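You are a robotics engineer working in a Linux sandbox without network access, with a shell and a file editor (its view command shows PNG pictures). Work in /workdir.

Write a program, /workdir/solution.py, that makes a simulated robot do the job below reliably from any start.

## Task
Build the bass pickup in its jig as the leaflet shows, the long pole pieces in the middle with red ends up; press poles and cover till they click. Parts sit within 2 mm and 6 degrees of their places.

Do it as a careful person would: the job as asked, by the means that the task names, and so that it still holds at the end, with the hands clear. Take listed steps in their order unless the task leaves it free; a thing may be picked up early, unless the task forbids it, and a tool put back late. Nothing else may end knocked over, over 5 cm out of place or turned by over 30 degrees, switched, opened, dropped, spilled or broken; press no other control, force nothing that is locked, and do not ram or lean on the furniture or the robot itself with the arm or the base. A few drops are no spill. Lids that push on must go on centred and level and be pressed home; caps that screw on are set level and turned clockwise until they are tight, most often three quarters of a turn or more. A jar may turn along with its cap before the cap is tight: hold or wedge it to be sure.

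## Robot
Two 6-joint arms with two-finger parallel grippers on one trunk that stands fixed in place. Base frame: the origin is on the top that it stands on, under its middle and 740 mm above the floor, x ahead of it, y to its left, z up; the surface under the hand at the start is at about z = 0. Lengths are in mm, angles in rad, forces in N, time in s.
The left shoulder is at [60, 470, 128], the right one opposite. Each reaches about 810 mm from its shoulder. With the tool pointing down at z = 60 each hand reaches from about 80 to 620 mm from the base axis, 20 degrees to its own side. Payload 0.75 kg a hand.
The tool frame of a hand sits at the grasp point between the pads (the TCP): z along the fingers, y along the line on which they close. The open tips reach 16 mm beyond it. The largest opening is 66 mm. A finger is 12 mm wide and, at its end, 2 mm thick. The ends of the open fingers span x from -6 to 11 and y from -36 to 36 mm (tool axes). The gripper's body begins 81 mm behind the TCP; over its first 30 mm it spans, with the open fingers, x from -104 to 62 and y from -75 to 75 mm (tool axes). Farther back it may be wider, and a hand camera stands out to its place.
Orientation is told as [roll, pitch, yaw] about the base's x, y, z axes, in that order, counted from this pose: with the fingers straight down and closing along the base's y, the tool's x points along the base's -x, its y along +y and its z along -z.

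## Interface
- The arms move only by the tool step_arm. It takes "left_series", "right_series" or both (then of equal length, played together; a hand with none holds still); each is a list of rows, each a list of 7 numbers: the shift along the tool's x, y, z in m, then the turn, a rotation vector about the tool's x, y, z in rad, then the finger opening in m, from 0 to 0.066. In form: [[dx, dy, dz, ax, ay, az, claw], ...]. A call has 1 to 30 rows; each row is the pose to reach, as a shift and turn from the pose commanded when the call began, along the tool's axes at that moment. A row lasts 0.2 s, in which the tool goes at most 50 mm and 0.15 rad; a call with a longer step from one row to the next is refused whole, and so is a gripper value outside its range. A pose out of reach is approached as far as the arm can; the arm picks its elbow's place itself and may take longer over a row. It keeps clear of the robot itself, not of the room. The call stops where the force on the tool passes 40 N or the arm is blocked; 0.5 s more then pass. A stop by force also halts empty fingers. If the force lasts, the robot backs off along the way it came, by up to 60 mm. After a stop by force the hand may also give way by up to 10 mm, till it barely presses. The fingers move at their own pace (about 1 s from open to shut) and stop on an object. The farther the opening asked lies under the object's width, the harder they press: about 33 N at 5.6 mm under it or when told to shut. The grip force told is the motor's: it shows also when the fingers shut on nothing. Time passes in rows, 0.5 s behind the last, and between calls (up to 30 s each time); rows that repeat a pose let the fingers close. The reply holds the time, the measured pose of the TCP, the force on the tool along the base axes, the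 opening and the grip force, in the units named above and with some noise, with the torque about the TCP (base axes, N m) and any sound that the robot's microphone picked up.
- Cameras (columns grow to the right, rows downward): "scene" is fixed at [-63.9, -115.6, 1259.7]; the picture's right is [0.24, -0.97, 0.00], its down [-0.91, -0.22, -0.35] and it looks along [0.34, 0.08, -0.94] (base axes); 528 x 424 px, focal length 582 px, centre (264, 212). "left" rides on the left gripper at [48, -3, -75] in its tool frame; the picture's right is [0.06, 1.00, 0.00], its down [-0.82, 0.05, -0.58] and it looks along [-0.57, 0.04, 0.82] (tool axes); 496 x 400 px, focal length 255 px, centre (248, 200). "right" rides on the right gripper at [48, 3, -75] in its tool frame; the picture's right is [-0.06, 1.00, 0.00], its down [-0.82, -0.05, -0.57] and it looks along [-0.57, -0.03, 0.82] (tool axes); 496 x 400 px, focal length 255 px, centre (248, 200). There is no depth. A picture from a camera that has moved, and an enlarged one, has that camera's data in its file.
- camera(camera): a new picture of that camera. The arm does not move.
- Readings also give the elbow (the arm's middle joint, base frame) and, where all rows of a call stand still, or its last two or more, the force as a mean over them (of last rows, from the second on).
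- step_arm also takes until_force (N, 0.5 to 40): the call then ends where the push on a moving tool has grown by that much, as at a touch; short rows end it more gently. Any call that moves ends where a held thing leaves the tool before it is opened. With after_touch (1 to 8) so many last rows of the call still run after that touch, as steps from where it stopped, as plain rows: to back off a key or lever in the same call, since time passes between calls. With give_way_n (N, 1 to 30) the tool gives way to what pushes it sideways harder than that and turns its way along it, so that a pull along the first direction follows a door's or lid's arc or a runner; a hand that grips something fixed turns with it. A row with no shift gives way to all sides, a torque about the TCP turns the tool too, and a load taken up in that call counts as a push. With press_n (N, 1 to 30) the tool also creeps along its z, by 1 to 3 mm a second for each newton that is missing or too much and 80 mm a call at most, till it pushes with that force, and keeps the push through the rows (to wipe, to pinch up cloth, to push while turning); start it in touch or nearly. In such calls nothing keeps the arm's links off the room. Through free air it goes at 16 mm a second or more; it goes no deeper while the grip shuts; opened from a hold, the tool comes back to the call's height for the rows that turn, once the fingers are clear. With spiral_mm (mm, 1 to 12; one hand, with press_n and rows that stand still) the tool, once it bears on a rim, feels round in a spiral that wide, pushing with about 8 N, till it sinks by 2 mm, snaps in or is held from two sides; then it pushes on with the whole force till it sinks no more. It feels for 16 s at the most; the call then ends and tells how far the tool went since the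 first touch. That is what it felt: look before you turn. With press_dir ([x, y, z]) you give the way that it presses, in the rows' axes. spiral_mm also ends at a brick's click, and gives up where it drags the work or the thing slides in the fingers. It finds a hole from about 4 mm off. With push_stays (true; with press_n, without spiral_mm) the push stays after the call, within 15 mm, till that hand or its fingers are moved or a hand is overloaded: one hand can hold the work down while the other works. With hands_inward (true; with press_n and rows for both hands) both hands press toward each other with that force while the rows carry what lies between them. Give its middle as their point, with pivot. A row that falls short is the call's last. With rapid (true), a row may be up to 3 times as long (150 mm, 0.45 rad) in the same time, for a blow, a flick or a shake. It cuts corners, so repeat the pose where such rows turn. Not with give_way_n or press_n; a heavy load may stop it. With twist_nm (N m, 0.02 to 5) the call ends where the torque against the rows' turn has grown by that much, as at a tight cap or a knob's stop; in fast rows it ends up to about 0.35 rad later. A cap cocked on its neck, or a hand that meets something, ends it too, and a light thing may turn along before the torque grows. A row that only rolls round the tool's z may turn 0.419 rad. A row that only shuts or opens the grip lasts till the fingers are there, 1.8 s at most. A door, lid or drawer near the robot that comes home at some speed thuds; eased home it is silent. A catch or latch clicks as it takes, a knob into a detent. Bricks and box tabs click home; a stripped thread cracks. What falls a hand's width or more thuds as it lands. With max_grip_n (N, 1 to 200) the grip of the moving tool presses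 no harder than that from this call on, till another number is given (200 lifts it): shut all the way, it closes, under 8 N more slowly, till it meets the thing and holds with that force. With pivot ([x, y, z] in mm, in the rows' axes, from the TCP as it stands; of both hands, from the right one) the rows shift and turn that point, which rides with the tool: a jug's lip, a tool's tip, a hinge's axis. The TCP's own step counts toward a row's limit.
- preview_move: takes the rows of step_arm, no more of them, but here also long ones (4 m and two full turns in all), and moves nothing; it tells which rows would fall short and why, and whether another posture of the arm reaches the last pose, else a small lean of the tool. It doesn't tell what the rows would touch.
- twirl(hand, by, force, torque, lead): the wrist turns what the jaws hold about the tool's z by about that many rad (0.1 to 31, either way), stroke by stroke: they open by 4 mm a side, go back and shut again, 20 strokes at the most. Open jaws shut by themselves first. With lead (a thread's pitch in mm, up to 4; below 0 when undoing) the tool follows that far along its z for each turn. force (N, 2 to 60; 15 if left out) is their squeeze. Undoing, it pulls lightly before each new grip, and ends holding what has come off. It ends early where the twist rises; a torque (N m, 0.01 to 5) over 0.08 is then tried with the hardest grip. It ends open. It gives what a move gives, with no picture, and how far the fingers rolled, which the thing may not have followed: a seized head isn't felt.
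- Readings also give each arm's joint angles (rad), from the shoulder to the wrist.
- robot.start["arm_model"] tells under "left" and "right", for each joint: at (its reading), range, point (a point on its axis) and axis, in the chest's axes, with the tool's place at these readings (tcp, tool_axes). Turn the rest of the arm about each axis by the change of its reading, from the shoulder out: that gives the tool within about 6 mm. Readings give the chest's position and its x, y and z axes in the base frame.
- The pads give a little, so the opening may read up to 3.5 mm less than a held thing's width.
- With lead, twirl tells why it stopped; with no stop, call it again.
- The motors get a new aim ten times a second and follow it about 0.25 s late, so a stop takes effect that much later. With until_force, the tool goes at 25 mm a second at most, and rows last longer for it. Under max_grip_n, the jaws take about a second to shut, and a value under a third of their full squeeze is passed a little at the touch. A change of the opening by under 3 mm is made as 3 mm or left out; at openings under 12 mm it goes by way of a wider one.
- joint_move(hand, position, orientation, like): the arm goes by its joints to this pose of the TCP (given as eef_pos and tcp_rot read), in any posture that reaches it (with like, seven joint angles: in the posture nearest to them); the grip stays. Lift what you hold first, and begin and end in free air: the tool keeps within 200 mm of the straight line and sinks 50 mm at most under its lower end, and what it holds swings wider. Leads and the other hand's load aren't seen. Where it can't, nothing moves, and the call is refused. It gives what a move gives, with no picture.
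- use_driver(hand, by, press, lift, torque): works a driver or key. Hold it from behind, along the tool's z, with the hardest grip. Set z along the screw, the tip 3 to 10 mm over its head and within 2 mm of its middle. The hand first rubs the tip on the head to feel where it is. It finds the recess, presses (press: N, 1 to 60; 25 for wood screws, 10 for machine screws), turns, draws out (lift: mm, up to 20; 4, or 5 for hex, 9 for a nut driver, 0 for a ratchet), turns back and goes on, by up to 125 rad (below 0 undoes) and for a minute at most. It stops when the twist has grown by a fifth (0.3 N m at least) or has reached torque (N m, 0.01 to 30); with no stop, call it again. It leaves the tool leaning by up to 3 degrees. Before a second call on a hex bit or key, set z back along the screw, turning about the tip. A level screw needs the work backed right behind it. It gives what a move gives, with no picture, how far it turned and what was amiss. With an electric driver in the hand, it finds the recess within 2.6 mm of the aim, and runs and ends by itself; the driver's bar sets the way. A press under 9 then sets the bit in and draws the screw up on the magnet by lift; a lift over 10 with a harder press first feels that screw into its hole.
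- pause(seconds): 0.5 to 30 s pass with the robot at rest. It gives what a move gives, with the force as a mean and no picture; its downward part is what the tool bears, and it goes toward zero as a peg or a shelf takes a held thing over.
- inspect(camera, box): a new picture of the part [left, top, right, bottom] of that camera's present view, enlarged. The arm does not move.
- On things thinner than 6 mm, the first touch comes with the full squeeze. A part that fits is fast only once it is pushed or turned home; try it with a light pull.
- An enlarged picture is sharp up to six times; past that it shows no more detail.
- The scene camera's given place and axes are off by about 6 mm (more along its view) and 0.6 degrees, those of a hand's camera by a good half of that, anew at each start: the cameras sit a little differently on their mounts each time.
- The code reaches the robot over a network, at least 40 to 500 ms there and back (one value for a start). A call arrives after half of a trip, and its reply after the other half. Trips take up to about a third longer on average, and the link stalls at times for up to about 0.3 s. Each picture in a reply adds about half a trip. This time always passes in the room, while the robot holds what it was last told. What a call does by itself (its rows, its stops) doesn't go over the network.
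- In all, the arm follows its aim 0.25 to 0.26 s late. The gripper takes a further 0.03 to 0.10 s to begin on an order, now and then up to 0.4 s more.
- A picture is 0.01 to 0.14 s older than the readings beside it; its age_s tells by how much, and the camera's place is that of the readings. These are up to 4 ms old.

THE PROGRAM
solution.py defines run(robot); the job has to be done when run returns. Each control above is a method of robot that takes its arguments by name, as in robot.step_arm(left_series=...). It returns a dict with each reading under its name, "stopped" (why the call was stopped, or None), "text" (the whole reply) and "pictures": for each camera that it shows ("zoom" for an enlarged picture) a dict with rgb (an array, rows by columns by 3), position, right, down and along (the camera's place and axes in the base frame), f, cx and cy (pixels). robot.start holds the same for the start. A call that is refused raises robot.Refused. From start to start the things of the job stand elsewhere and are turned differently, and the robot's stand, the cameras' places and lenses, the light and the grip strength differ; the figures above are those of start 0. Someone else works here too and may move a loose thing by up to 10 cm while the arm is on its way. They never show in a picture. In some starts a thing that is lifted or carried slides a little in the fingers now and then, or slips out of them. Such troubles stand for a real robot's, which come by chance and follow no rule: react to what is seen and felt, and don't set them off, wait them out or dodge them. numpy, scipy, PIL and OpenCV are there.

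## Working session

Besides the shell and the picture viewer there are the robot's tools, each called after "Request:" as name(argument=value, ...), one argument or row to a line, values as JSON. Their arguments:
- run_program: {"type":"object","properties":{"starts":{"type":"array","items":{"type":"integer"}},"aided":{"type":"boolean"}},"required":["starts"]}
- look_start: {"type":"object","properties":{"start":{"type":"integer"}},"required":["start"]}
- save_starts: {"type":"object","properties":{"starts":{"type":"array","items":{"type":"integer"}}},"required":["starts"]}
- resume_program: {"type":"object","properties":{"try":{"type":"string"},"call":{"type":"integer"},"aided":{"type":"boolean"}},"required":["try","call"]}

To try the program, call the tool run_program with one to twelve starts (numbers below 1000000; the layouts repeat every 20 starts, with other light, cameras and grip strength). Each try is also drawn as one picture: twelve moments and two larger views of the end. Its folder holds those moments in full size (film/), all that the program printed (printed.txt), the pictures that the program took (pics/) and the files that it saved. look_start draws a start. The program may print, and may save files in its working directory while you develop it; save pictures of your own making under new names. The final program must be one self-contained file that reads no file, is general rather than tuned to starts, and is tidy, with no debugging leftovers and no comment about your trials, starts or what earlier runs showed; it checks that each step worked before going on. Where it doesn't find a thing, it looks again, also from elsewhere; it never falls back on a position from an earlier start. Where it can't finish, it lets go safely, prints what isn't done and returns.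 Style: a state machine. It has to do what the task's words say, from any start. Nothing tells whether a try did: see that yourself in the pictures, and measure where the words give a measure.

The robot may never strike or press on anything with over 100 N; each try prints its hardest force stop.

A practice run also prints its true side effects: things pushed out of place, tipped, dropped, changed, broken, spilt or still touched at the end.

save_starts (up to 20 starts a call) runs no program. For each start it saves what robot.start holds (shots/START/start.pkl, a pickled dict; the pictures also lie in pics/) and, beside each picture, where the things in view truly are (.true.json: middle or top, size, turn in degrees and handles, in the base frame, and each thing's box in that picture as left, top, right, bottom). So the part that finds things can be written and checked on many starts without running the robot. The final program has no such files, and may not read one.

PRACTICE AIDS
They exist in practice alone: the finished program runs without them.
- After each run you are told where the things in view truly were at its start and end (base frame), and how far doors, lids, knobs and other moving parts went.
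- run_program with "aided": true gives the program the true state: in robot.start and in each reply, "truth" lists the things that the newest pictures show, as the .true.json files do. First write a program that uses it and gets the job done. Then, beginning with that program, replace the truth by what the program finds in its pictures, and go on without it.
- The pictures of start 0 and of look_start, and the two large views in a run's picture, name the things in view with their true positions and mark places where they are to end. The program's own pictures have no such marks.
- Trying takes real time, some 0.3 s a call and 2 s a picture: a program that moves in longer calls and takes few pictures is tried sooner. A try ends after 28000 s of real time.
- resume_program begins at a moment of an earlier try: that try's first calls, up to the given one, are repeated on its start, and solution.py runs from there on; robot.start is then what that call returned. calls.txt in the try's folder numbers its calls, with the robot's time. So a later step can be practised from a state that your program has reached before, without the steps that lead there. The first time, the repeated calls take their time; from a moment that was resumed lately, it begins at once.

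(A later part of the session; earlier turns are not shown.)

```bash
cd /workdir && ls && wc -l src/* && cat src/a_math.py src/b_vision.py
```

```text
an1.py
an10.py
an11.py
an12.py
an13.py
an14.py
an2.py
an3.py
an4.py
an5.py
an6.py
an7.py
an8.py
an9.py
base.py
build.sh
dbg.py
dbgrun.py
dbgslab.py
e1.py
e2.py
e3.py
e4.py
e5.py
ed.py
exp.py
kin.py
lib.py
mont.py
mv.py
ov.py
pics
plot.py
resume.pkl
resume.py
runs
shots
show.py
sm.py
solution.py
src
start0
t1.py
t2.py
t3.py
t4.py
t5.py
t6.py
t7.py
t8.py
t9.py
tmp
vis0.py
  119 src/a_math.py
  240 src/b_vision.py
  311 src/c_parts.py
  281 src/d_hand.py
  382 src/e_job.py
 1333 total
"""Builds the bass pickup in its jig: long poles, short poles, coils, cover.

The arms' readings are off by millimetres and degrees, so every step is aimed
with the hand cameras: known edges (baseplate, mat grid, parts, fingertips) are
fitted to enlarged pictures.  Lengths are in mm, in the robot's base frame.
"""
import re

import cv2
import numpy as np
from scipy.spatial.transform import Rotation

UP = np.array([0.0, 0.0, 1.0])
DOWN_POSE = np.diag([-1.0, 1.0, -1.0])

# The kit.  Heights are over the table; the plate's frame has y along its length.
MAT_Z, JIG_Z, FLOOR_Z, PLATE_Z = 12.0, 26.0, 28.0, 32.5
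GRID, GRID_PHASE = 20.0, 14.0
HOLE_R, POLE_R, CHAMFER, CAP = 4.97, 4.74, 1.19, 3.76
ROWS, PITCHES = (-12.5, 12.5), (-28.5, -9.5, 9.5, 28.5)
HOLES = [(x, y) for x in ROWS for y in PITCHES]
# What the board is made up of, from the top down: middle, half size, height.
CLAMPS, JIG = ((0, 0), (26, 66), PLATE_Z), ((0, 0), (44, 74), JIG_Z)
RACK, MAT = ((35, 173), (65, 65), 22.0), ((20, 0), (140, 260), MAT_Z)
BLOCKS = (CLAMPS, JIG, RACK, MAT)
LEAFLET = (192.0, 0.65)  # Its foot's x, and how it leans back.
SURVEY = [(100, -120), (110, 60), (-100, -170), (10, -200), (-10, -310), (-190, -160), (-100, 40), (90, 180)]
AIMS = [(0, 0, 0), (0, 0, 0), (0, 0.7, 0), (0, -0.7, 0), (0.7, 0, 0), (-0.7, 0, 0)]

# Colour directions in which an edge is sought.
LIGHT = np.array([0.33, 0.34, 0.33])
YELLOW = np.array([0.5, 0.5, -1.0])
RED = np.array([1.0, -0.7, -0.3])

# Outline of a fingertip in the tool's axes, y counted from its inner face.
FINGER = np.array([[10.0, 7.69, 3.0], [7.35, 1.59, 16.67], [7.55, -0.03, 16.05],
                   [-2.35, -0.1, 15.95], [-9.69, 1.94, -4.0]])
TIP = np.array([2.6, 0.0, 16.0])
PALM = np.array([[x, y, -81.0] for x in (-104, 62) for y in (-75, 75)])
FREE_VIEW = np.array([-0.22, 0.0, 0.975])
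OPEN = 66.0
POLE_GRIP = 13.5
SAG = 3.0
FREE_LAG = 15.0
STIFFNESS = np.array([280, 280, 450, 100, 100, 100]) * 1e3  # N mm to the rad
RISING = np.array([0, 0.022, 0.007, -0.002, 0.005, 0])  # How far the joints trail as the tool rises.
SHOULDER_PLAY = 0.012
BENT_ELBOW = 0.28
STEERING = 0.65
SHOW = TRACE = False


def turn(vector):
    return Rotation.from_rotvec(np.array(vector, float)).as_matrix()


def turn_of(matrix):
    return Rotation.from_matrix(matrix).as_rotvec()


def orthonormal(matrix):
    u, _, v = np.linalg.svd(np.array(matrix, float))
    return u @ v


def unit(vector):
    vector = np.asarray(vector, float)
    return vector / np.maximum(np.linalg.norm(vector, axis=-1, keepdims=True), 1e-12)


def wrap(angle, period=2 * np.pi):
    return (angle + period / 2) % period - period / 2


def heading(vector):
    return float(np.arctan2(vector[1], vector[0]))


def tool_axes(yaw, lean=0.0):
    """Fingers down, the camera looking toward yaw, the tips leaning that way too."""
    return turn(yaw * UP) @ turn([0, -lean, 0]) @ DOWN_POSE


class Pose:
    """A rigid placement: axes R and origin p."""

    def __init__(self, R=None, p=(0, 0, 0)):
        self.R = np.eye(3) if R is None else np.array(R, float)
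        self.p = np.array(p, float)

    def __call__(self, points):
        return np.asarray(points, float) @ self.R.T + self.p

    def __matmul__(self, other):
        return Pose(self.R @ other.R, self(other.p))

    def inverse(self):
        return Pose(self.R.T, -self.R.T @ self.p)

    def shifted(self, shift):
        return Pose(self.R, self.p + shift)

    @property
    def yaw(self):
        return heading(self.R[:, 0])

    @property
    def tilt(self):
        return float(np.arccos(np.clip(self.R[2, 2], -1, 1)))


def level(yaw, p):
    return Pose(turn(yaw * UP), p)


def about(point, vector):
    """A turn about a point."""
    R = turn(vector)
    return Pose(R, point - R @ point)
class View:
    """A picture with the best known pose of its camera."""

    def __init__(self, picture, pose=None):
        self.rgb = np.asarray(picture["rgb"])[..., :3].astype(np.float32)
        self.soft = cv2.GaussianBlur(self.rgb, (0, 0), 1.0)
        self.f = float(picture["f"])
        self.centre = np.array([picture["cx"], picture["cy"]], float) - 0.5
        self.size = np.array(self.rgb.shape[1::-1])
        self.pose = pose or given_pose(picture)
        self.hidden = np.zeros(self.rgb.shape[:2], np.uint8)

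    def project(self, points):
        x = (np.asarray(points, float) - self.pose.p) @ self.pose.R
        return self.f * x[..., :2] / np.maximum(x[..., 2:], 1.0) + self.centre

    def rays(self, pixels):
        pixels = np.asarray(pixels, float)
        x = np.concatenate([(pixels - self.centre) / self.f, np.ones_like(pixels[..., :1])], -1)
        return unit(x @ self.pose.R.T)

    def on_plane(self, pixels, z):
        rays = self.rays(pixels)
        return self.pose.p + rays * (z - self.pose.p[2]) / np.minimum(rays[..., 2:], -1e-3)

    def scale(self, point):
        """Pixels to the mm at that point."""
        return self.f / max(float((point - self.pose.p) @ self.pose.R[:, 2]), 1.0)

    def sample(self, image, pixels, how=cv2.INTER_LINEAR):
        flat = np.clip(np.asarray(pixels, np.float32).reshape(-1, 2), -1e4, 1e4)
        count, width = len(flat), 512
        flat = np.vstack([flat, np.zeros((-count % width or width, 2), np.float32)])
        out = cv2.remap(image, flat.reshape(-1, width, 2), None, how,
                        borderMode=cv2.BORDER_REPLICATE)
        out = out.reshape(len(flat), -1)[:count]
        return out.reshape(np.shape(pixels)[:-1] + image.shape[2:])

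    def sees(self, pixels, margin=3):
        inside = np.all((pixels > margin) & (pixels < self.size - 1 - margin), -1)
        return inside & (self.sample(self.hidden, pixels, cv2.INTER_NEAREST) == 0)

    def hide(self, points, grow=3):
        """Marks the outline of a convex thing as hiding what lies behind it."""
        hull = cv2.convexHull(np.clip(self.project(points), -5e3, 5e3).astype(np.int32))
        cv2.fillConvexPoly(self.hidden, hull, 1)
        if grow:
            cv2.polylines(self.hidden, [hull], True, 1, 2 * int(grow))

    def from_above(self, centre, half, res):
        """The level plane through centre as a map; also where it is seen, and its places."""
        x = centre[0] + np.arange(-half[0], half[0], 1 / res)
        y = centre[1] + np.arange(-half[1], half[1], 1 / res)
        places = np.stack(np.broadcast_arrays(x[None], y[:, None], centre[2]), -1)
        pixels = self.project(places)
        blur = 0.4 * self.scale(np.asarray(centre, float)) / res
        image = cv2.GaussianBlur(self.rgb, (0, 0), float(np.clip(blur, 0.5, 4)))
        return self.sample(image, pixels), self.sees(pixels, 1), places


def given_pose(picture):
    axes = np.array([picture["right"], picture["down"], picture["along"]], float).T
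    return Pose(orthonormal(axes), picture["position"])


def tint(rgb, direction):
    """How far the colour lies that way, whatever the brightness."""
    return np.log(rgb + 10.0) @ direction


def blueness(rgb):
    return np.log(rgb[..., 2] + 10.0) - np.log(rgb[..., 0] + 10.0)


# An edge is an array of samples: place, direction along it, direction across it.

def line(a, b, across, step=2.0):
    a, b = np.array(a, float), np.array(b, float)
    n = max(2, int(np.linalg.norm(b - a) / step))
    places = a + (b - a) * ((np.arange(n) + 0.5) / n)[:, None]
    return np.hstack([places, np.tile(unit(b - a), (n, 1)), np.tile(across, (n, 1))])


def circle(centre, radius, n=24, middle=0.0, span=2 * np.pi):
    a = middle + span * ((np.arange(n) + 0.5) / n - 0.5)
    out = np.stack([np.cos(a), np.sin(a), 0 * a], 1)
    return np.hstack([np.array(centre, float) + radius * out, np.cross(UP, out), out])


def rectangle(a, b, z, corner=1.5, step=2.0):
    sides = [line([s * a, corner - b, z], [s * a, b - corner, z], [s, 0, 0], step) for s in (1, -1)]
    ends = [line([corner - a, s * b, z], [a - corner, s * b, z], [0, s, 0], step) for s in (1, -1)]
    return np.vstack(sides + ends)


def facing(edge, eye):
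    """Cosine between each sample's outward direction and the level way to the eye."""
    return np.sum(unit((eye - edge[:, :3]) * [1, 1, 0]) * edge[:, 6:], 1)


def placed(edge, pose):
    return np.hstack([pose(edge[:, :3]), edge[:, 3:6] @ pose.R.T, edge[:, 6:] @ pose.R.T])


def profiles(view, edge, reach):
    """Colours across each sample of an edge, reach pixels to either side."""
    pixels = view.project(edge[:, :3])
    along = unit(view.project(edge[:, :3] + 0.1 * edge[:, 3:6]) - pixels)
    across = np.stack([-along[:, 1], along[:, 0]], 1)
    outward = view.project(edge[:, :3] + 0.1 * edge[:, 6:]) - pixels
    across *= np.where(np.sum(across * outward, 1) < 0, -1, 1)[:, None]
    row = pixels[:, None] + np.arange(-reach, reach + 1.0)[None, :, None] * across[:, None]
    colours = sum(view.sample(view.soft, row + k * along[:, None]) for k in (-2, 0, 2)) / 3
    return pixels, across, colours


def find_edge(view, edge, colour, reach):
    """Seeks each sample's edge nearby; gives its pixel, normal and strength (0: none).

    colour is the way the colour changes outward, "any" or "grid" (a light line on blue).
    """
    pixels, across, colours = profiles(view, edge, reach + 4)
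    light = colours @ LIGHT
    if isinstance(colour, str) and colour == "grid":
        score = light[:, 3:-3] - np.maximum(light[:, :-6], light[:, 6:])
        score = score * (blueness(colours).min(1) > 0.1)[:, None]
    else:
        change = (colours[:, 4:-2] - colours[:, 2:-4]) / 2
        score = np.linalg.norm(change, axis=2) / 1.7 if isinstance(colour, str) else change @ colour
    steps = np.arange(-reach - 1, reach + 2.0)
    relative = score / (light[:, 3:-3] + 25)
    peak = (score[:, 1:-1] >= score[:, :-2]) & (score[:, 1:-1] >= score[:, 2:])
    near = 1 - 0.5 * (steps[1:-1] / (reach + 1)) ** 2
    k = np.argmax(relative[:, 1:-1] * peak * near, 1) + 1
    i = np.arange(len(k))
    a, b, c = score[i, k - 1], score[i, k], score[i, k + 1]
    offset = steps[k] + np.clip(0.5 * (a - c) / np.minimum(a - 2 * b + c, -1e-6), -0.5, 0.5)
    found = pixels + offset[:, None] * across
    good = peak[i, k - 1] & (relative[i, k] > 0.012) & (b > 0.9) & view.sees(found)
    return found, across, np.where(good, relative[i, k], 0.0)


def fit(views, model, pose, loose, reach, pivot=None):
    """Moves a model's pose till its edges lie on those of the views.

    model(eye) lists (edge, colour) in its own frame as seen from eye.  loose is the
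    doubt in the pose: three turns and three shifts, in the model's axes, about pivot.
    reach is how far edges are sought at first, in mm.  Gives the pose and, for each
    edge, how many of its samples were met and how many were in sight.
    """
    pivot = np.zeros(3) if pivot is None else np.asarray(pivot, float)
    prior = np.diag(1 / np.asarray(loose, float) ** 2)
    start, x = pose, np.zeros(6)
    models = [model(pose.inverse()(view.pose.p)) for view in views]
    scales = [view.scale(pose(pivot)) for view in views]
    rounds = 2 + max(0, int(np.ceil(np.log(max(reach * max(scales), 2) / 2) / np.log(1.6))))
    for k in range(rounds):
        marks = []
        for view, edges, scale in zip(views, models, scales):
            pixels = int(max(2, round(reach * scale / 1.6 ** k)))
            for number, (edge, colour) in enumerate(edges):
                edge = edge[view.sees(view.project(pose(edge[:, :3])))]
                if len(edge):
                    found = find_edge(view, placed(edge, pose), colour, pixels)
                    marks.append((view, number, edge[:, :3], *found, pixels))
        for _ in range(4):
            H, g = prior.copy(), -prior @ x
            for view, _, points, found, across, strength, pixels in marks:
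                miss = np.sum((found - view.project(pose(points))) * across, 1)
                cam = (pose(points) - view.pose.p) @ view.pose.R
                depth = np.maximum(cam[:, 2:], 1.0)
                slope = np.hstack([across, -np.sum(across * cam[:, :2], 1)[:, None] / depth])
                slope = view.f / depth * slope @ view.pose.R.T @ start.R
                J = np.hstack([np.cross((points - pivot) @ turn(x[:3]).T, slope), slope])
                spread = max(0.5, pixels / 4)
                w = np.minimum(strength / 0.04, 1) / (1 + (miss / spread) ** 2) / (2 * spread) ** 2
                H += J.T @ (J * w[:, None])
                g += J.T @ (w * miss)
            x += np.linalg.solve(H, g)
            pose = start @ Pose(turn(x[:3]), pivot + x[3:] - turn(x[:3]) @ pivot)
    tally = np.zeros((len(models[0]), 2), int)
    for view, number, points, found, across, strength, _ in marks:
        miss = np.sum((found - view.project(pose(points))) * across, 1)
        tally[number] += [np.sum((strength > 0) & (np.abs(miss) < 1.2)), len(points)]
    return pose, tally


def likeliest(view, edges, poses, width=2.0):
    """The one of many poses that lays the edges on the clearest changes of colour."""
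    R, p = np.array([pose.R for pose in poses]), np.array([pose.p for pose in poses])
    score = np.zeros(len(poses))
    for edge, colour in edges:
        points = np.einsum("nij,mj->nmi", R, edge[::2, :3]) + p[:, None]
        pixels = view.project(points)
        along = unit(view.project(points + 0.1 * np.einsum("nij,mj->nmi", R, edge[::2, 3:6])) - pixels)
        across = width * along[..., ::-1] * [-1, 1]
        a, b = view.sample(view.soft, pixels + across), view.sample(view.soft, pixels - across)
        change = np.linalg.norm(a - b, axis=-1) / ((a + b) @ LIGHT / 2 + 25)
        score += np.where(view.sees(pixels), np.minimum(change, 0.25), 0.08).sum(1)
    return poses[int(np.argmax(score))]


def share(tally):
    met, sought = np.reshape(tally, (-1, 2)).sum(0)
    return met / max(sought, 1)


def match(image, seen, paint, half, res, count=1, step=6):
    """Best matches of a painted pattern in a map: (score, row, column, yaw) each."""
    image = np.where(seen, image, np.median(image[seen])).astype(np.float32)
    n = int(np.hypot(*half) * res) + 1
    image = cv2.copyMakeBorder(image, n, n, n, n, cv2.BORDER_REPLICATE)
    y, x = np.mgrid[-n:n + 1, -n:n + 1] / res
    best, yaws = np.full(seen.shape, -1.0), np.zeros(seen.shape)
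    for yaw in np.radians(np.arange(0, 180, step)):
        u, v = x * np.cos(yaw) + y * np.sin(yaw), y * np.cos(yaw) - x * np.sin(yaw)
        inside = ((np.abs(u) < half[0]) & (np.abs(v) < half[1])).astype(np.float32)
        pattern = cv2.GaussianBlur(paint(u, v).astype(np.float32), (0, 0), 1.2 * res)
        pattern = (pattern - pattern[inside > 0].mean()) * inside
        total, squares, product = (cv2.matchTemplate(a, b, cv2.TM_CCORR) for a, b in (
            (image, inside), (image * image, inside), (image, pattern)))
        spread = np.maximum(squares - total ** 2 / inside.sum(), 0) + 0.03 ** 2 * inside.sum()
        score = product / np.sqrt(spread * np.sum(pattern ** 2))
        yaws[score > best] = yaw
        best = np.maximum(best, score)
    best[~seen] = -1
    found = []
    for _ in range(count):
        row, column = np.unravel_index(np.argmax(best), best.shape)
        found.append((float(best[row, column]), row, column, yaws[row, column]))
        cv2.circle(best, (int(column), int(row)), int(min(half) * res * 1.2), -1, -1)
    return found


def spots(u, v, places, radius):
    return np.any([np.hypot(u - x, v - y) < radius for x, y in places], 0)


def box(u, v, a, b):
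    return (np.abs(u) < a) & (np.abs(v) < b)
```

```bash
cd /workdir && cat src/c_parts.py
```

```text
def finger_edges(gap):
    outer, corner, near, far, root = FINGER
    edges = []
    for s in (1, -1):
        side = lambda point: (point + [0, gap / 2, 0]) * [1, s, 1]
        edges += [line(side(outer), side(corner + 0.08 * (outer - corner)), UP, 0.7),
                  line(side(near + 0.08 * (far - near)), side(far + 0.08 * (near - far)),
                       [0, -s, 0], 0.7),
                  line(side(far + 0.08 * (root - far)), side(root), [0, -s, 0], 1.0)]
    return np.vstack(edges)


def finger_bodies(gap):
    """Points whose hull covers each finger as its own camera sees it."""
    outer, corner, near, far, root = FINGER
    points = np.vstack([FINGER, corner + 3 * (outer - corner), far + 3.2 * (root - far),
                        [[14, 60, -24], [-20, 60, -45], [14, 38, -6]]])
    return [(points + [0, gap / 2, 0]) * [1, s, 1] for s in (1, -1)]


def camera_error(view, gap):
    """What moves the hand camera from its given to its true place; the view is in tool axes."""
    edge = finger_edges(gap)
    light = np.log(view.soft @ LIGHT + 10).astype(np.float32)
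    steps = np.meshgrid(np.arange(-12, 12.1, 0.6), np.arange(-12, 12.1, 0.6), np.arange(-14, 14.1, 1.4))
    shifts = np.stack(steps, -1).reshape(-1, 1, 3) @ view.pose.R.T
    outer, inner = (view.sample(light, view.project(edge[::4, :3] + s * edge[::4, 6:] + shifts))
                    for s in (0.7, -0.7))
    shift = shifts[np.argmax(np.clip(outer - inner, -0.3, 0.3).mean(1)), 0]
    pose, tally = fit([view], lambda eye: [(edge, LIGHT)], Pose(p=shift), [0.008] * 3 + [5] * 3, 1.0, TIP)
    return pose.inverse(), share(tally)


def paint_plate(u, v):
    brass = (box(u, v, 28, 48) & ~box(u, v, 25, 45)) | (box(u, v, 12, 58) & ~box(u, v, 25, 45))
    return 1.0 * (brass | spots(u, v, HOLES, 4.6)) - 0.8 * ~box(u, v, 44, 74)


def plate_edges(eye, empty=HOLES):
    top, foot = rectangle(24.92, 44.9, PLATE_Z), rectangle(24.92, 44.9, FLOOR_Z)
    near = facing(top, eye) > 0
    sides = np.vstack([top[~near], foot[near]])
    rims = [np.zeros((0, 9))]
    for x, y in empty:
        rim, floor = circle([x, y, PLATE_Z], HOLE_R), circle([x, y, FLOOR_Z], HOLE_R)
        if eye[2] - PLATE_Z > 0.62 * np.hypot(eye[0] - x, eye[1] - y):
            rims += [rim[facing(rim, eye) > 0.45], floor[facing(floor, eye) < -0.6]]
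    return [(sides, YELLOW), (np.vstack(rims), -YELLOW)]


def grid_lines(axis, around, half):
    """The mat's lines that cross one axis of the plate's frame, near a point."""
    edges = []
    first = np.ceil((around[axis] - half - GRID_PHASE) / GRID) * GRID + GRID_PHASE
    for at in np.arange(first, around[axis] + half, GRID):
        ends = np.full((2, 3), MAT_Z)
        ends[:, axis], ends[:, 1 - axis] = at, around[1 - axis] + np.array([-half, half])
        edge = line(*ends, np.eye(3)[axis], 4.0)
        edges.append(edge[np.abs(wrap(edge[:, 1 - axis] - GRID_PHASE, GRID)) > 2])
    return np.vstack(edges)


def on_mat(view, edge, pose):
    """The samples of an edge that show in blue surroundings."""
    pixels = view.project(pose(edge[:, :3]))
    blue = cv2.erode((blueness(view.soft) > 0.12).astype(np.uint8), np.ones((7, 7), np.uint8))
    return edge[view.sees(pixels) & (view.sample(blue, pixels, cv2.INTER_NEAREST) > 0)]


def grid_phase(view, board, around, half=70.0):
    """Where the mat's lines lie in the board's axes as this view tells."""
    steps = np.arange(-half, half, 0.5)
    points = np.stack(np.broadcast_arrays(around[0] + steps[None], around[1] + steps[:, None], MAT_Z), -1)
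    pixels = view.project(board(points))
    colours = view.sample(view.soft, pixels)
    blue = ((blueness(colours) > 0.12) & view.sees(pixels)).astype(np.uint8)
    blue = cv2.erode(blue, np.ones((13, 13), np.uint8))
    light = np.log(colours @ LIGHT + 10).astype(np.float32)
    ridges = np.clip(light - cv2.blur(light, (11, 11)), 0, 0.1) * blue
    phase = []
    for axis in (0, 1):
        folded = ridges.sum(axis).reshape(-1, int(2 * GRID)).sum(0)
        folded = folded / (blue.sum(axis).reshape(-1, int(2 * GRID)).sum(0) + 50)
        folded = sum(np.roll(folded, k) for k in range(-2, 3))
        phase.append((around[axis] - half + 0.5 * np.argmax(folded)) % GRID)
    return np.array(phase)


def fit_board(view, board, landmarks, around, half, tilt, reach):
    """The board's pose as the baseplate and the mat round a point tell it, or None."""
    grid = [(on_mat(view, grid_lines(axis, around, half), board), "grid") for axis in (0, 1)]
    pose, tally = fit([view], lambda eye: landmarks(eye) + grid, board, [tilt] * 3 + [4, 4, 6], reach, around)
    plate = tally[:-2].sum(0)
    both_ways = all(share([plate, lines]) > 0.5 and plate[0] + lines[0] > 24 for lines in tally[-2:])
    good = both_ways and share(tally) > 0.6 and (plate[1] < 40 or share(plate) > 0.5)
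    if SHOW or not good: print(' no fix', tally.tolist(), note())
    return pose if good else None


def track_board(view, board, landmarks):
    """The board's pose, from a guess that is off by less than half a square of the mat, or None."""
    around = board.inverse()(view.on_plane(view.size * [0.5, 0.3], MAT_Z))
    pose = fit_board(view, board, landmarks, around, 130, 0.03, 3.0)
    if pose is None:
        guess = board @ Pose(p=[*wrap(grid_phase(view, board, around) - GRID_PHASE, GRID), 0])
        pose = fit_board(view, guess, landmarks, around, 130, 0.03, 4.5)
    close = pose is not None and np.abs(board.inverse()(pose(around)) - around)[:2].max() < GRID / 2
    return pose if close else None


def find_board(view, around, landmarks):
    """The board's pose, with its baseplate anywhere near a place, or None."""
    res, middle = 0.7, PLATE_Z * UP
    image, seen, places = view.from_above([around[0], around[1], PLATE_Z - 2], (200, 260), res)
    if seen.sum() < 5000:
        return None
    for score, row, column, yaw in match(tint(image, YELLOW), seen, paint_plate, (50, 80), res, 2):
        if score > 0.35:
            pose = level(wrap(yaw, np.pi), places[row, column] * [1, 1, 0])
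            pose = fit([view], landmarks, pose, [0.05] * 3 + [8, 8, 15], 4.0, middle)[0]
            for half in (85, 150):
                pose = pose and fit_board(view, pose, landmarks, middle, half, 0.08, 3.5)
            if pose is not None:
                return pose
    return None


class Pole:
    """A pole piece.  Its origin is under its foot, z along it."""

    width, clearance, stroke, entry, zoom = 2 * POLE_R, 8.0, PLATE_Z - FLOOR_Z, (2.2, 3.2), 4.5

    def __init__(self, name, height, flat, red):
        self.name, self.height, self.flat, self.red = name, height, flat, red
        self.top = height * UP
        self.body = np.vstack([circle(z * UP, POLE_R, 12)[:, :3] for z in (0, height)])

    def edges(self, eye, lowest=0.0):
        """What an eye sees of it from that height up: its top first, its foot last."""
        toward, away = heading(eye), max(np.hypot(*eye[:2]), 1e-3)
        slope = (eye[2] - self.height) / away
        collar = (self.height - CAP, -RED) if self.red else (self.height - CHAMFER, "any")
        far = circle(self.top, self.flat, 16, toward + np.pi, 1.7 if slope < 1.2 else 3.4)
        outs = [turn((toward + s * np.arccos(min(POLE_R / away, 1.0))) * UP)[:, 0] for s in (1, -1)]
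        sides = [line(POLE_R * out + (lowest + 2) * UP, POLE_R * out + self.top - 4 * UP, out, 0.7)
                 for out in outs]
        foot = (CHAMFER * UP, POLE_R) if slope > 0.7 else (0 * UP, self.flat)
        return [(circle(self.top, self.flat, 20, toward, 2.4), "any"),
                (far if slope > 0.3 else far[:0], "any"),
                (circle(collar[0] * UP, POLE_R - 0.03, 24, toward, 2.4), collar[1]),
                (np.vstack(sides), "any"),
                (circle(*foot, 24, toward, 2.4)[:0 if lowest else None], "any")]

    def in_hand(self, view, start, closing, lowest=0.0):
        """Its pose between the fingers, or None.  There it can only slide and rock."""
        model = lambda eye: self.edges(eye, lowest)
        eye, rock = start.inverse()(view.pose.p), start.R.T @ closing
        ray = unit(eye - self.top)
        rocked = [about(self.top, a * rock) for a in np.arange(-0.2, 0.21, 0.025)]
        best, met = None, 0.0
        for depth in (0, -4, 4):
            tries = [start @ pose.shifted(b * np.cross(rock, ray) + c * rock + depth * ray)
                     for pose in rocked for b in np.arange(-5, 5.1, 0.35) for c in (-0.7, 0, 0.7)]
            pose = likeliest(view, model(eye), tries)
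            pose, tally = fit([view], model, pose, [0.03, 0.03, 1e-4, 3, 3, 3], 0.6, self.top)
            if SHOW or share(tally) < 0.8: print('  held tally', depth, tally.tolist(), note())
            if share(tally) > met and (share(tally[:2]) > 0.7 if lowest else tally[-1, 0] >= 8):
                best, met = pose, share(tally)
            if met > 0.85:
                break
        return best if met > (0.8 if lowest else 0.65) else None

    def standing(self, view, foot, doubt, lowest=10.0, loose=(0.003, 0.3)):
        """Its pose, upright with its foot near a place, or None."""
        model = lambda eye: self.edges(eye, lowest)
        steps = np.arange(-doubt, doubt + 0.1, 0.35)
        tries = [Pose(p=foot + [x, y, 0]) for x in steps for y in steps]
        pose = likeliest(view, model(view.pose.p - foot), tries)
        pose, tally = fit([view], model, pose, [loose[0], loose[0], 1e-4, 2, 2, loose[1]], 0.6, self.top)
        if SHOW or share(tally[:3]) < 0.8: print('  standing tally', tally.tolist(), note())
        clear = share(tally[:3]) > 0.7 and tally[:3, 0].sum() >= 30
        return pose if clear and is_red(view, pose(self.top)) == self.red else None

    def lying(self, view, middle, doubt):
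        return None

    def near(self, view, guess):
        """Its pose where it rests near a guess, or None."""
        if guess.tilt < 0.8:
            return self.standing(view, guess.p, 6.0, loose=(0.003, 3.0))
        return self.lying(view, guess(self.top / 2), 5.0)

    def in_place(self, view, home):
        """Its pose at or over its place in the jig, or None."""
        for rise in (0.0, self.stroke):
            pose = self.standing(view, home(rise * UP), 1.5, 12, (0.02, 2.0))
            if pose is not None:
                return pose
        return None


class Slab:
    """A coil or the cover: a block with holes.  Its origin is under its middle, y along it."""

    clearance, zoom = 5.0, 1.0

    def __init__(self, name, size, corner, lip, holes, hole_r, shade, stroke, entry, bite):
        self.name, self.corner, self.lip, self.holes, self.hole_r = name, corner, lip, holes, hole_r
        self.shade, self.stroke, self.entry, self.bite = shade, stroke, entry, bite
        self.width, self.length, self.height = size
        self.half, self.top = (self.width / 2, self.length / 2), self.height * UP
        self.body = np.array([[x, y, z] for x in (0.5, -0.5) for y in (0.5, -0.5) for z in (0, 1)]) * size

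    def edges(self, eye):
        """The far side of its top, the near rims of its holes, and its near side."""
        top, lower = (rectangle(*self.half, self.height - z, self.corner, 1.0) for z in (0, self.lip))
        near = facing(top, eye) > 0
        rims = np.vstack([circle([x, y, self.height], self.hole_r) for x, y in self.holes])
        sides = np.vstack([lower[near]] + [top[near]] * (self.lip > 5))
        return [(top[~near], "any"), (rims[facing(rims, eye) > -0.2], "any"), (sides, "any")]

    def paint(self, u, v):
        return box(v, u, *self.half) & ~spots(v, u, self.holes, self.hole_r)

    def sightings(self, view, z, count):
        """Level poses at which something like it shows in a wide view, with its top at z."""
        image, seen, places = view.from_above(view.on_plane(view.size * [0.5, 0.2], z), (260, 260), 0.6)
        if seen.sum() < 3000:
            return []
        found = match(self.shade(image), seen, self.paint, np.add(self.half[::-1], 5), 0.6, count)
        return [level(yaw + np.pi / 2, places[row, column] - self.top)
                for score, row, column, yaw in found if score > 0.5]

    def fitted(self, view, guess, loose, reaches=()):
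        """Its pose from a guess, or None.  The near side, with its many edges, is fitted last."""
        for reach in reaches:
            guess = fit([view], lambda eye: self.edges(eye)[:2], guess, loose, reach, self.top)[0]
        pose, tally = fit([view], self.edges, guess, loose, 1.2, self.top)
        if SHOW or share(tally) < 0.8: print('  slab tally', tally.tolist(), note())
        clear = share(tally[::2]) > 0.65 and share(tally[1]) > 0.7 and tally[:2, 0].min() >= 15
        return pose if clear else None

    def near(self, view, guess):
        """Its pose where it rests near a guess, or None."""
        roll = 0.1 if self.lip > 5 else 0.01
        for rock in ([0, 0, 0], [0.2, 0, 0], [-0.2, 0, 0], [0, 2 * roll, 0], [0, -2 * roll, 0]):
            pose = self.fitted(view, guess @ about(self.top, rock), [0.1, roll, 0.1, 6, 6, 6], (4, 2.5))
            if pose is not None:
                return pose
        return None

    def in_hand(self, view, start, closing):
        """Its pose between the fingers, or None.  There it can only slide and rock."""
        tries = [start @ about(self.top, [a, 0, 0]).shifted([0, y, z]) for a in np.arange(-0.24, 0.25, 0.03)
                 for y in np.arange(-8, 8.1, 0.8) for z in np.arange(-6, 6.1, 1.5)]
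        edges = [(edge[::2], colour) for edge, colour in self.edges(start.inverse()(view.pose.p))]
        pose = likeliest(view, edges, tries, 3.0)
        return self.fitted(view, pose, [0.1, 0.004, 0.02, 1.5, 3, 3])

    def in_place(self, view, home):
        """Its pose at or over its place in the jig, or None."""
        tries = [home @ about(self.top, [a, 0, 0]).shifted(z * UP)
                 for a in np.arange(-0.15, 0.16, 0.03) for z in np.arange(0, self.stroke + 2, 0.7)]
        pose = likeliest(view, self.edges(home.inverse()(view.pose.p)), tries)
        return self.fitted(view, pose, [0.05, 0.02, 0.02, 0.5, 0.5, 3])


def brightness(rgb):
    return np.log(rgb @ LIGHT + 10).astype(np.float32)


def dullness(rgb):
    """High where the colour is a dark neutral."""
    return np.exp(-((blueness(rgb) + 0.05) / 0.3) ** 2) * np.clip((170 - rgb @ LIGHT) / 50, 0, 1)


def is_red(view, point):
    return tint(view.sample(view.soft, view.project(point)), RED) > 0.55


LONG, SHORT = Pole("long pole", 26.0, 3.68, True), Pole("short pole", 22.0, 3.58, False)
COIL = Slab("coil", (23.85, 85.2, 12.0), corner=5.0, lip=1.1, holes=[(0.0, y) for y in PITCHES],
            hole_r=5.03, shade=brightness, stroke=21.5, entry=(7.0, 12.5), bite=6.5)
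COVER = Slab("cover", (56.0, 96.0, 19.0), corner=1.5, lip=19.0, holes=HOLES,
             hole_r=5.17, shade=dullness, stroke=16.5, entry=(9.0, 14.5), bite=11.0)

# The leaflet's steps: each part with its place in the baseplate's frame.
PLAN = ([(LONG, (x, y, FLOOR_Z)) for y in (-9.5, 9.5) for x in ROWS[::-1]]
        + [(SHORT, (x, y, FLOOR_Z)) for y in (-28.5, 28.5) for x in ROWS[::-1]]
        + [(COIL, (x, 0.0, PLATE_Z)) for x in ROWS[::-1]] + [(COVER, (0.0, 0.0, FLOOR_Z))])


def small_things(view, z):
    """Pole-sized patches that differ in hue from their surroundings: (pixel, redness, area) each."""
    scale = view.scale(view.on_plane(view.size * [0.5, 0.25], z))
    disc = cv2.getStructuringElement(cv2.MORPH_ELLIPSE, (2 * int(8.5 * scale) + 1,) * 2)
    yellow, red = (tint(view.soft, colour).astype(np.float32) for colour in (YELLOW, RED))
    masks = [cv2.morphologyEx(red, cv2.MORPH_TOPHAT, disc) > 0.5,
             cv2.morphologyEx(yellow, cv2.MORPH_BLACKHAT, disc) > 0.25,
             cv2.morphologyEx(yellow, cv2.MORPH_TOPHAT, disc) > 0.25]
    things = []
    for mask in masks:
        mask = (mask & (view.hidden == 0)).astype(np.uint8)
        mask = cv2.morphologyEx(mask, cv2.MORPH_OPEN, np.ones((int(3 * scale) + 1,) * 2, np.uint8))
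        count, labels, stats, middles = cv2.connectedComponentsWithStats(mask)
        for k in range(1, count):
            size = stats[k, 2:] / view.scale(view.on_plane(middles[k], z)) ** np.array([1, 1, 2])
            fresh = all(np.linalg.norm(middles[k] - other[0]) > 7 * scale for other in things)
            if fresh and 22 < size[2] < 420 and size[:2].max() < 40 and view.rays(middles[k])[2] < -0.5:
                things.append((middles[k], np.percentile(red[labels == k], 85), size[2]))
    return things
```

```bash
cd /workdir && cat src/d_hand.py
```

```text
class Chain:
    """An arm's kinematics, from the model that the robot gives."""

    def __init__(self, start, side):
        model = start["arm_model"][side]
        chest = Pose(orthonormal(np.array(start["chest axes"]).T), start["chest position"])
        self.used = [i for i, axis in enumerate(model["axis"]) if np.linalg.norm(axis) > 0.5]
        self.home = np.array(model["at"])[self.used]
        self.range = np.array(model["range"])[self.used]
        self.points = chest(np.array(model["point"])[self.used])
        self.axes = unit(np.array(model["axis"])[self.used]) @ chest.R.T
        self.tool = chest @ Pose(orthonormal(np.array(model["tool_axes"]).T), model["tcp"])

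    def forward(self, q):
        pose, axes, points = Pose(), [], []
        turns = Rotation.from_rotvec(self.axes * (q - self.home)[:, None]).as_matrix()
        for axis, point, R in zip(self.axes, self.points, turns):
            axes.append(pose.R @ axis)
            points.append(pose(point))
            pose = pose @ Pose(R, point - R @ point)
        pose = pose @ self.tool
        return pose, np.vstack([np.cross(axes, pose.p - np.array(points)).T, np.transpose(axes)])

    def inverse(self, goal, q):
        """Joint angles for a pose, sought from q on, and whether they meet it."""
        q, weights = np.array(q, float), np.array([1, 1, 1, 200, 200, 200.0])
        for _ in range(60):
            pose, J = self.forward(q)
            miss = np.r_[goal.p - pose.p, turn_of(goal.R @ pose.R.T)] * weights
            if np.linalg.norm(miss) < 1e-3:
                return q, True
            J = J * weights[:, None]
            step = np.linalg.solve(J.T @ J + 4 * np.eye(6), J.T @ miss)
            q += step * min(1, 0.35 / np.abs(step).max())
        return q, False


class Way:
    """The path on which a point of the tool comes down to its place at a goal pose.

    The last stretch follows axis.  Above it the path slants, which keeps the joints
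    turning one way, out of their play.
    """

    def __init__(self, hand, goal, point, axis=UP, straight=0.0):
        self.goal, self.point, self.straight = goal, point, straight
        self.axis, self.out = axis / axis[2], hand.outward(goal(point))
        self.slant = 0.2 * self.out + 0.1 * np.cross(UP, self.out)

    def at(self, height):
        return self.goal(self.point) + height * self.axis + max(height - self.straight, 0) * self.slant


class Hand:
    """An arm with its camera.  pose is where the tool truly is, as far as is known."""

    def __init__(self, robot, side):
        self.robot, self.side = robot, side
        self.chain = Chain(robot.start, side)
        self.shoulder = self.chain.points[0]
        self.lens = robot.start["pictures"][side]
        self.given_mount = self.chain.tool.inverse() @ given_pose(self.lens)
        self.mount = self.given_mount
        self.offsets, self.base, self.fixed_at = np.zeros(6), np.zeros(3), np.zeros(6)
        self.doubt = np.diag([0.04] * 6 + [15.0, 15.0, 4.0]) ** 2
        self.opening = OPEN
        self.clicks = 0
        self.adrift = False
        self.take(robot.start)
        self.command = Pose(DOWN_POSE, self.reading.p)

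    # Readings

    def take(self, reply):
        self.reply = reply
        self.gap = reply[self.side + "_finger_gap"]
        self.force = np.array(reply[self.side + "_ft_force"])
        self.clicks += bool(re.search(r"heard:.*(snap|click)", reply.get("text", "")))
        self.q = np.array(reply[self.side + "_joint angles"])[self.chain.used]
        axes = Rotation.from_euler("xyz", reply[self.side + "_tcp_rot"]).as_matrix()
        self.read(Pose(axes @ DOWN_POSE, reply[self.side + "_eef_pos"]))

    def read(self, reading):
        self.reading = reading
        self.q = self.chain.inverse(reading, self.q)[0]
        self.pose = self.chain.forward(self.q + self.offsets)[0].shifted(self.base)

    def correct(self, pose):
        """Takes this as the tool's true pose.

        A Kalman filter puts the difference down to the joints' offsets and the arm's base.
        """
        self.doubt += (np.linalg.norm(self.q - self.fixed_at) + 0.3) * np.diag([0.002] * 6 + [1.0] * 3) ** 2
        self.fixed_at = self.q.copy()
        for _ in range(3):
            H = np.hstack([self.chain.forward(self.q + self.offsets)[1], np.eye(6, 3)])
            gain = self.doubt @ H.T @ np.linalg.inv(H @ self.doubt @ H.T)
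            change = gain @ np.r_[pose.p - self.pose.p, turn_of(pose.R @ self.pose.R.T)]
            self.offsets, self.base = self.offsets + change[:6], self.base + change[6:]
            self.read(self.reading)
        self.doubt -= gain @ H @ self.doubt

    # Reach

    def outward(self, point):
        return unit((point - self.shoulder) * [1, 1, 0])

    def swing(self, pose):
        """The tool's yaw, counted on from straight out of the shoulder."""
        out = heading(self.outward(pose.p))
        return out + wrap(heading(np.cross(pose.R[:, 1], UP)) - out)

    def solve(self, goal):
        """The true joint angles at a goal, or None where it is out of reach."""
        round_by = heading(self.outward(goal.p)) - heading(self.outward(self.chain.tool.p))
        seed = np.array([self.chain.home[0], 0.4, 1.2, 0.0, 1.2, self.chain.home[5]])
        seed[0] += round_by * np.sign(self.chain.axes[0, 2])
        seed[5] += (self.swing(goal) - round_by) * np.sign(self.chain.axes[5, 2])
        q, met = self.chain.inverse(goal.shifted(-self.base), seed)
        inside = np.all(np.abs(q - self.offsets - self.chain.range.mean(1))
                        < np.ptp(self.chain.range, axis=1) / 2 - 0.08)
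        return q if met and inside and q[2] - self.offsets[2] > BENT_ELBOW else None

    def reaches(self, goal, above=75.0):
        out = self.outward(goal.p)
        return all(self.solve(goal.shifted((5 + 0.2 * z) * out + z * UP)) is not None for z in (0, above))

    # Moves

    def play(self, path, **options):
        """Commands a list of poses, one a row.  Tells whether it ran to its end."""
        back = self.command.inverse()
        rows = [[float(x) for x in (*back(pose.p) / 1000, *turn_of(back.R @ pose.R).round(7),
                                    self.opening / 1000)] for pose in path]
        self.take(self.robot.step_arm(**{self.side + "_series": rows}, **options))
        self.command = path[-1]
        off = self.command.inverse() @ self.reading
        if (self.reply["stopped"] or "out of reach" in self.reply["text"]
                or np.linalg.norm(off.p) > 60 or np.linalg.norm(turn_of(off.R)) > 0.14):
            print('  ADRIFT', self.reply["stopped"], [l for l in self.reply['text'].split('\n') if not l.startswith(('left_','right_','chest'))], off.p, note())
            self.command, self.adrift = self.reading, True
            return False
        return True

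    def anchor(self):
        """Commands a pose outright, a little higher and nearer: after a stop the last one isn't known."""
        aim = self.reading.shifted(15 * UP - 15 * self.outward(self.reading.p))
        angles = Rotation.from_matrix(aim.R @ DOWN_POSE).as_euler("xyz")
        try:
            self.take(self.robot.joint_move(hand=self.side, position=aim.p.tolist(), orientation=angles.tolist(),
                                            like=list(self.reply[self.side + "_joint angles"])))
        except self.robot.Refused:
            return
        self.command, self.adrift = aim, False

    def travel(self, end, step=30.0, rest=0, **options):
        start = self.command
        yaw = (self.swing(end) - self.swing(start)) * UP
        tilt, shift = turn_of(end.R @ (turn(yaw) @ start.R).T), end.p - start.p
        angle = np.linalg.norm(yaw) + np.linalg.norm(tilt)
        count = int(np.ceil(max(np.linalg.norm(shift) / step, angle / 0.14, 1)))
        path = [Pose(turn(s * tilt) @ turn(s * yaw) @ start.R, start.p + s * shift)
                for s in np.arange(1, count + 1) / count] + [end] * rest
        return all(self.play(path[k:k + 30], **options) for k in range(0, len(path), 30))

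    def shift(self, by, **options):
        return self.travel(self.command.shifted(by), **options)

    def go(self, goal, **options):
        """Moves to within a centimetre or so of a true pose."""
        if self.adrift and self.pose.p[2] > 80:
            self.anchor()
        q = self.solve(goal)
        if q is None:
            aim = Pose(self.reading.R @ self.pose.R.T @ goal.R, goal.p + self.reading.p - self.pose.p)
        else:
            aim = self.chain.forward(q - self.offsets)[0]
        return self.travel(aim.shifted(SAG * UP), **options)

    def grip(self, opening, **options):
        self.opening = opening
        self.play([self.command] * 2, **options)

    def miss(self, way):
        """How far the point is beside its way, and how high on it."""
        height = (self.pose(way.point) - way.at(0))[2]
        return self.pose(way.point) - way.at(height), height

    def askew(self, way):
        return np.linalg.norm(turn_of(way.goal.R @ self.pose.R.T))

    def hover(self, way, height):
        """Comes to about that height on a way, from well above, so that the descent is steady."""
        self.go(way.goal.shifted(way.at(height + 46) - way.at(0)))
        self.lower(way, height + 12, 11.0)
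        self.lower(way, height + 1, 4.5)

    def lower(self, way, height, step=2.5, firm=np.inf):
        """Steers down a way to that height in short steps.  Tells whether it got there.

        It gives up where the tool stays farther behind its command than it ever does in
        free air or, at the way's end, meets more than firm newtons.
        """
        for _ in range(40):
            aside, above = self.miss(way)
            if above < height + 0.2 * step:
                return True
            if self.reading.p[2] - self.command.p[2] > FREE_LAG or (above < 1.5 and self.force[2] > firm):
                break
            drop = min(step, above - height + 0.3)
            move = way.at(above - drop) - way.at(above) - STEERING * aside
            twist = np.eye(3)
            if above > 14 and self.askew(way) > 0.012:
                twist = turn(STEERING * turn_of(way.goal.R @ self.pose.R.T))
            arm = self.pose.R @ way.point
            if not self.travel(Pose(twist @ self.command.R, self.command.p + move + arm - twist @ arm)):
                break
            if TRACE: print('%.1f/%.0f' % (-self.miss(way)[1], self.force[2]), end=' ')
        return False

    def push(self, point, posture, newtons):
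        """Presses about that much harder, straight down at a point of the tool.

        The shoulder does the work; the other joints are kept to the posture, so that
        the point doesn't skate.
        """
        force = -newtons * UP
        torque = self.chain.forward(self.q)[1].T @ np.r_[force, np.cross(self.reading.R @ point, force)]
        aims = self.chain.inverse(self.command, self.q)[0] + torque / STIFFNESS
        shoulder = max(aims[1], self.q[1] + SHOULDER_PLAY)
        aims += STEERING * (posture - self.q)
        aims[1] = shoulder
        return self.play([self.chain.forward(aims)[0]])

    def lift(self, height, straight=0.0):
        """Takes up the joints' play and raises the tool, the first stretch dead straight."""
        start = self.pose.p.copy()
        self.play([self.chain.forward(self.q - RISING)[0]])
        for _ in range(int(straight)):
            moved = self.pose.p - start
            if moved[2] > straight:
                break
            self.shift(3 * UP - 0.7 * moved * [1, 1, 0])
        self.shift((start + height * UP - self.pose.p) * [0.7, 0.7, 1], step=15)

    # Pictures

    def look(self, point=None, zoom=1.0):
        """A picture, enlarged round a point if one is given."""
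        if point is None:
            picture = self.robot.camera(camera=self.side)["pictures"][self.side]
        else:
            camera = View(self.lens, self.pose @ self.mount)
            size = np.round(camera.size / zoom)
            corner = np.round(np.clip(camera.project(point) - size / 2, 0, camera.size - size))
            frame = [int(x) for x in (*corner, *(corner + size))]
            picture = self.robot.inspect(camera=self.side, box=frame)["pictures"]["zoom"]
        self.read(given_pose(picture) @ self.given_mount.inverse())
        view = View(picture, self.pose @ self.mount)
        for finger in finger_bodies(self.gap):
            view.hide(self.pose(finger))
        return view

    def face(self, point, distance, yaw=None, lean=-0.15):
        """Goes where the camera has the point in its free view, leaning as little as it can."""
        yaw = heading(self.outward(point)) if yaw is None else yaw
        for lean in np.arange(lean, 0.9, 0.07):
            axes = tool_axes(yaw, lean)
            goal = Pose(axes, point - axes @ (self.mount.p + distance * FREE_VIEW))
            if self.reaches(goal, 10):
                return self.go(goal, rest=2)
        return False

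    def find_own_camera(self):
        """Sets the camera's place on the hand from how it sees the open fingertips."""
        view = self.look(self.pose(TIP), 2)
        view.pose, view.hidden = self.given_mount, 0 * view.hidden
        error, met = camera_error(view, self.gap)
        if met > 0.75:
            self.mount = error @ self.given_mount
        return met > 0.75
```

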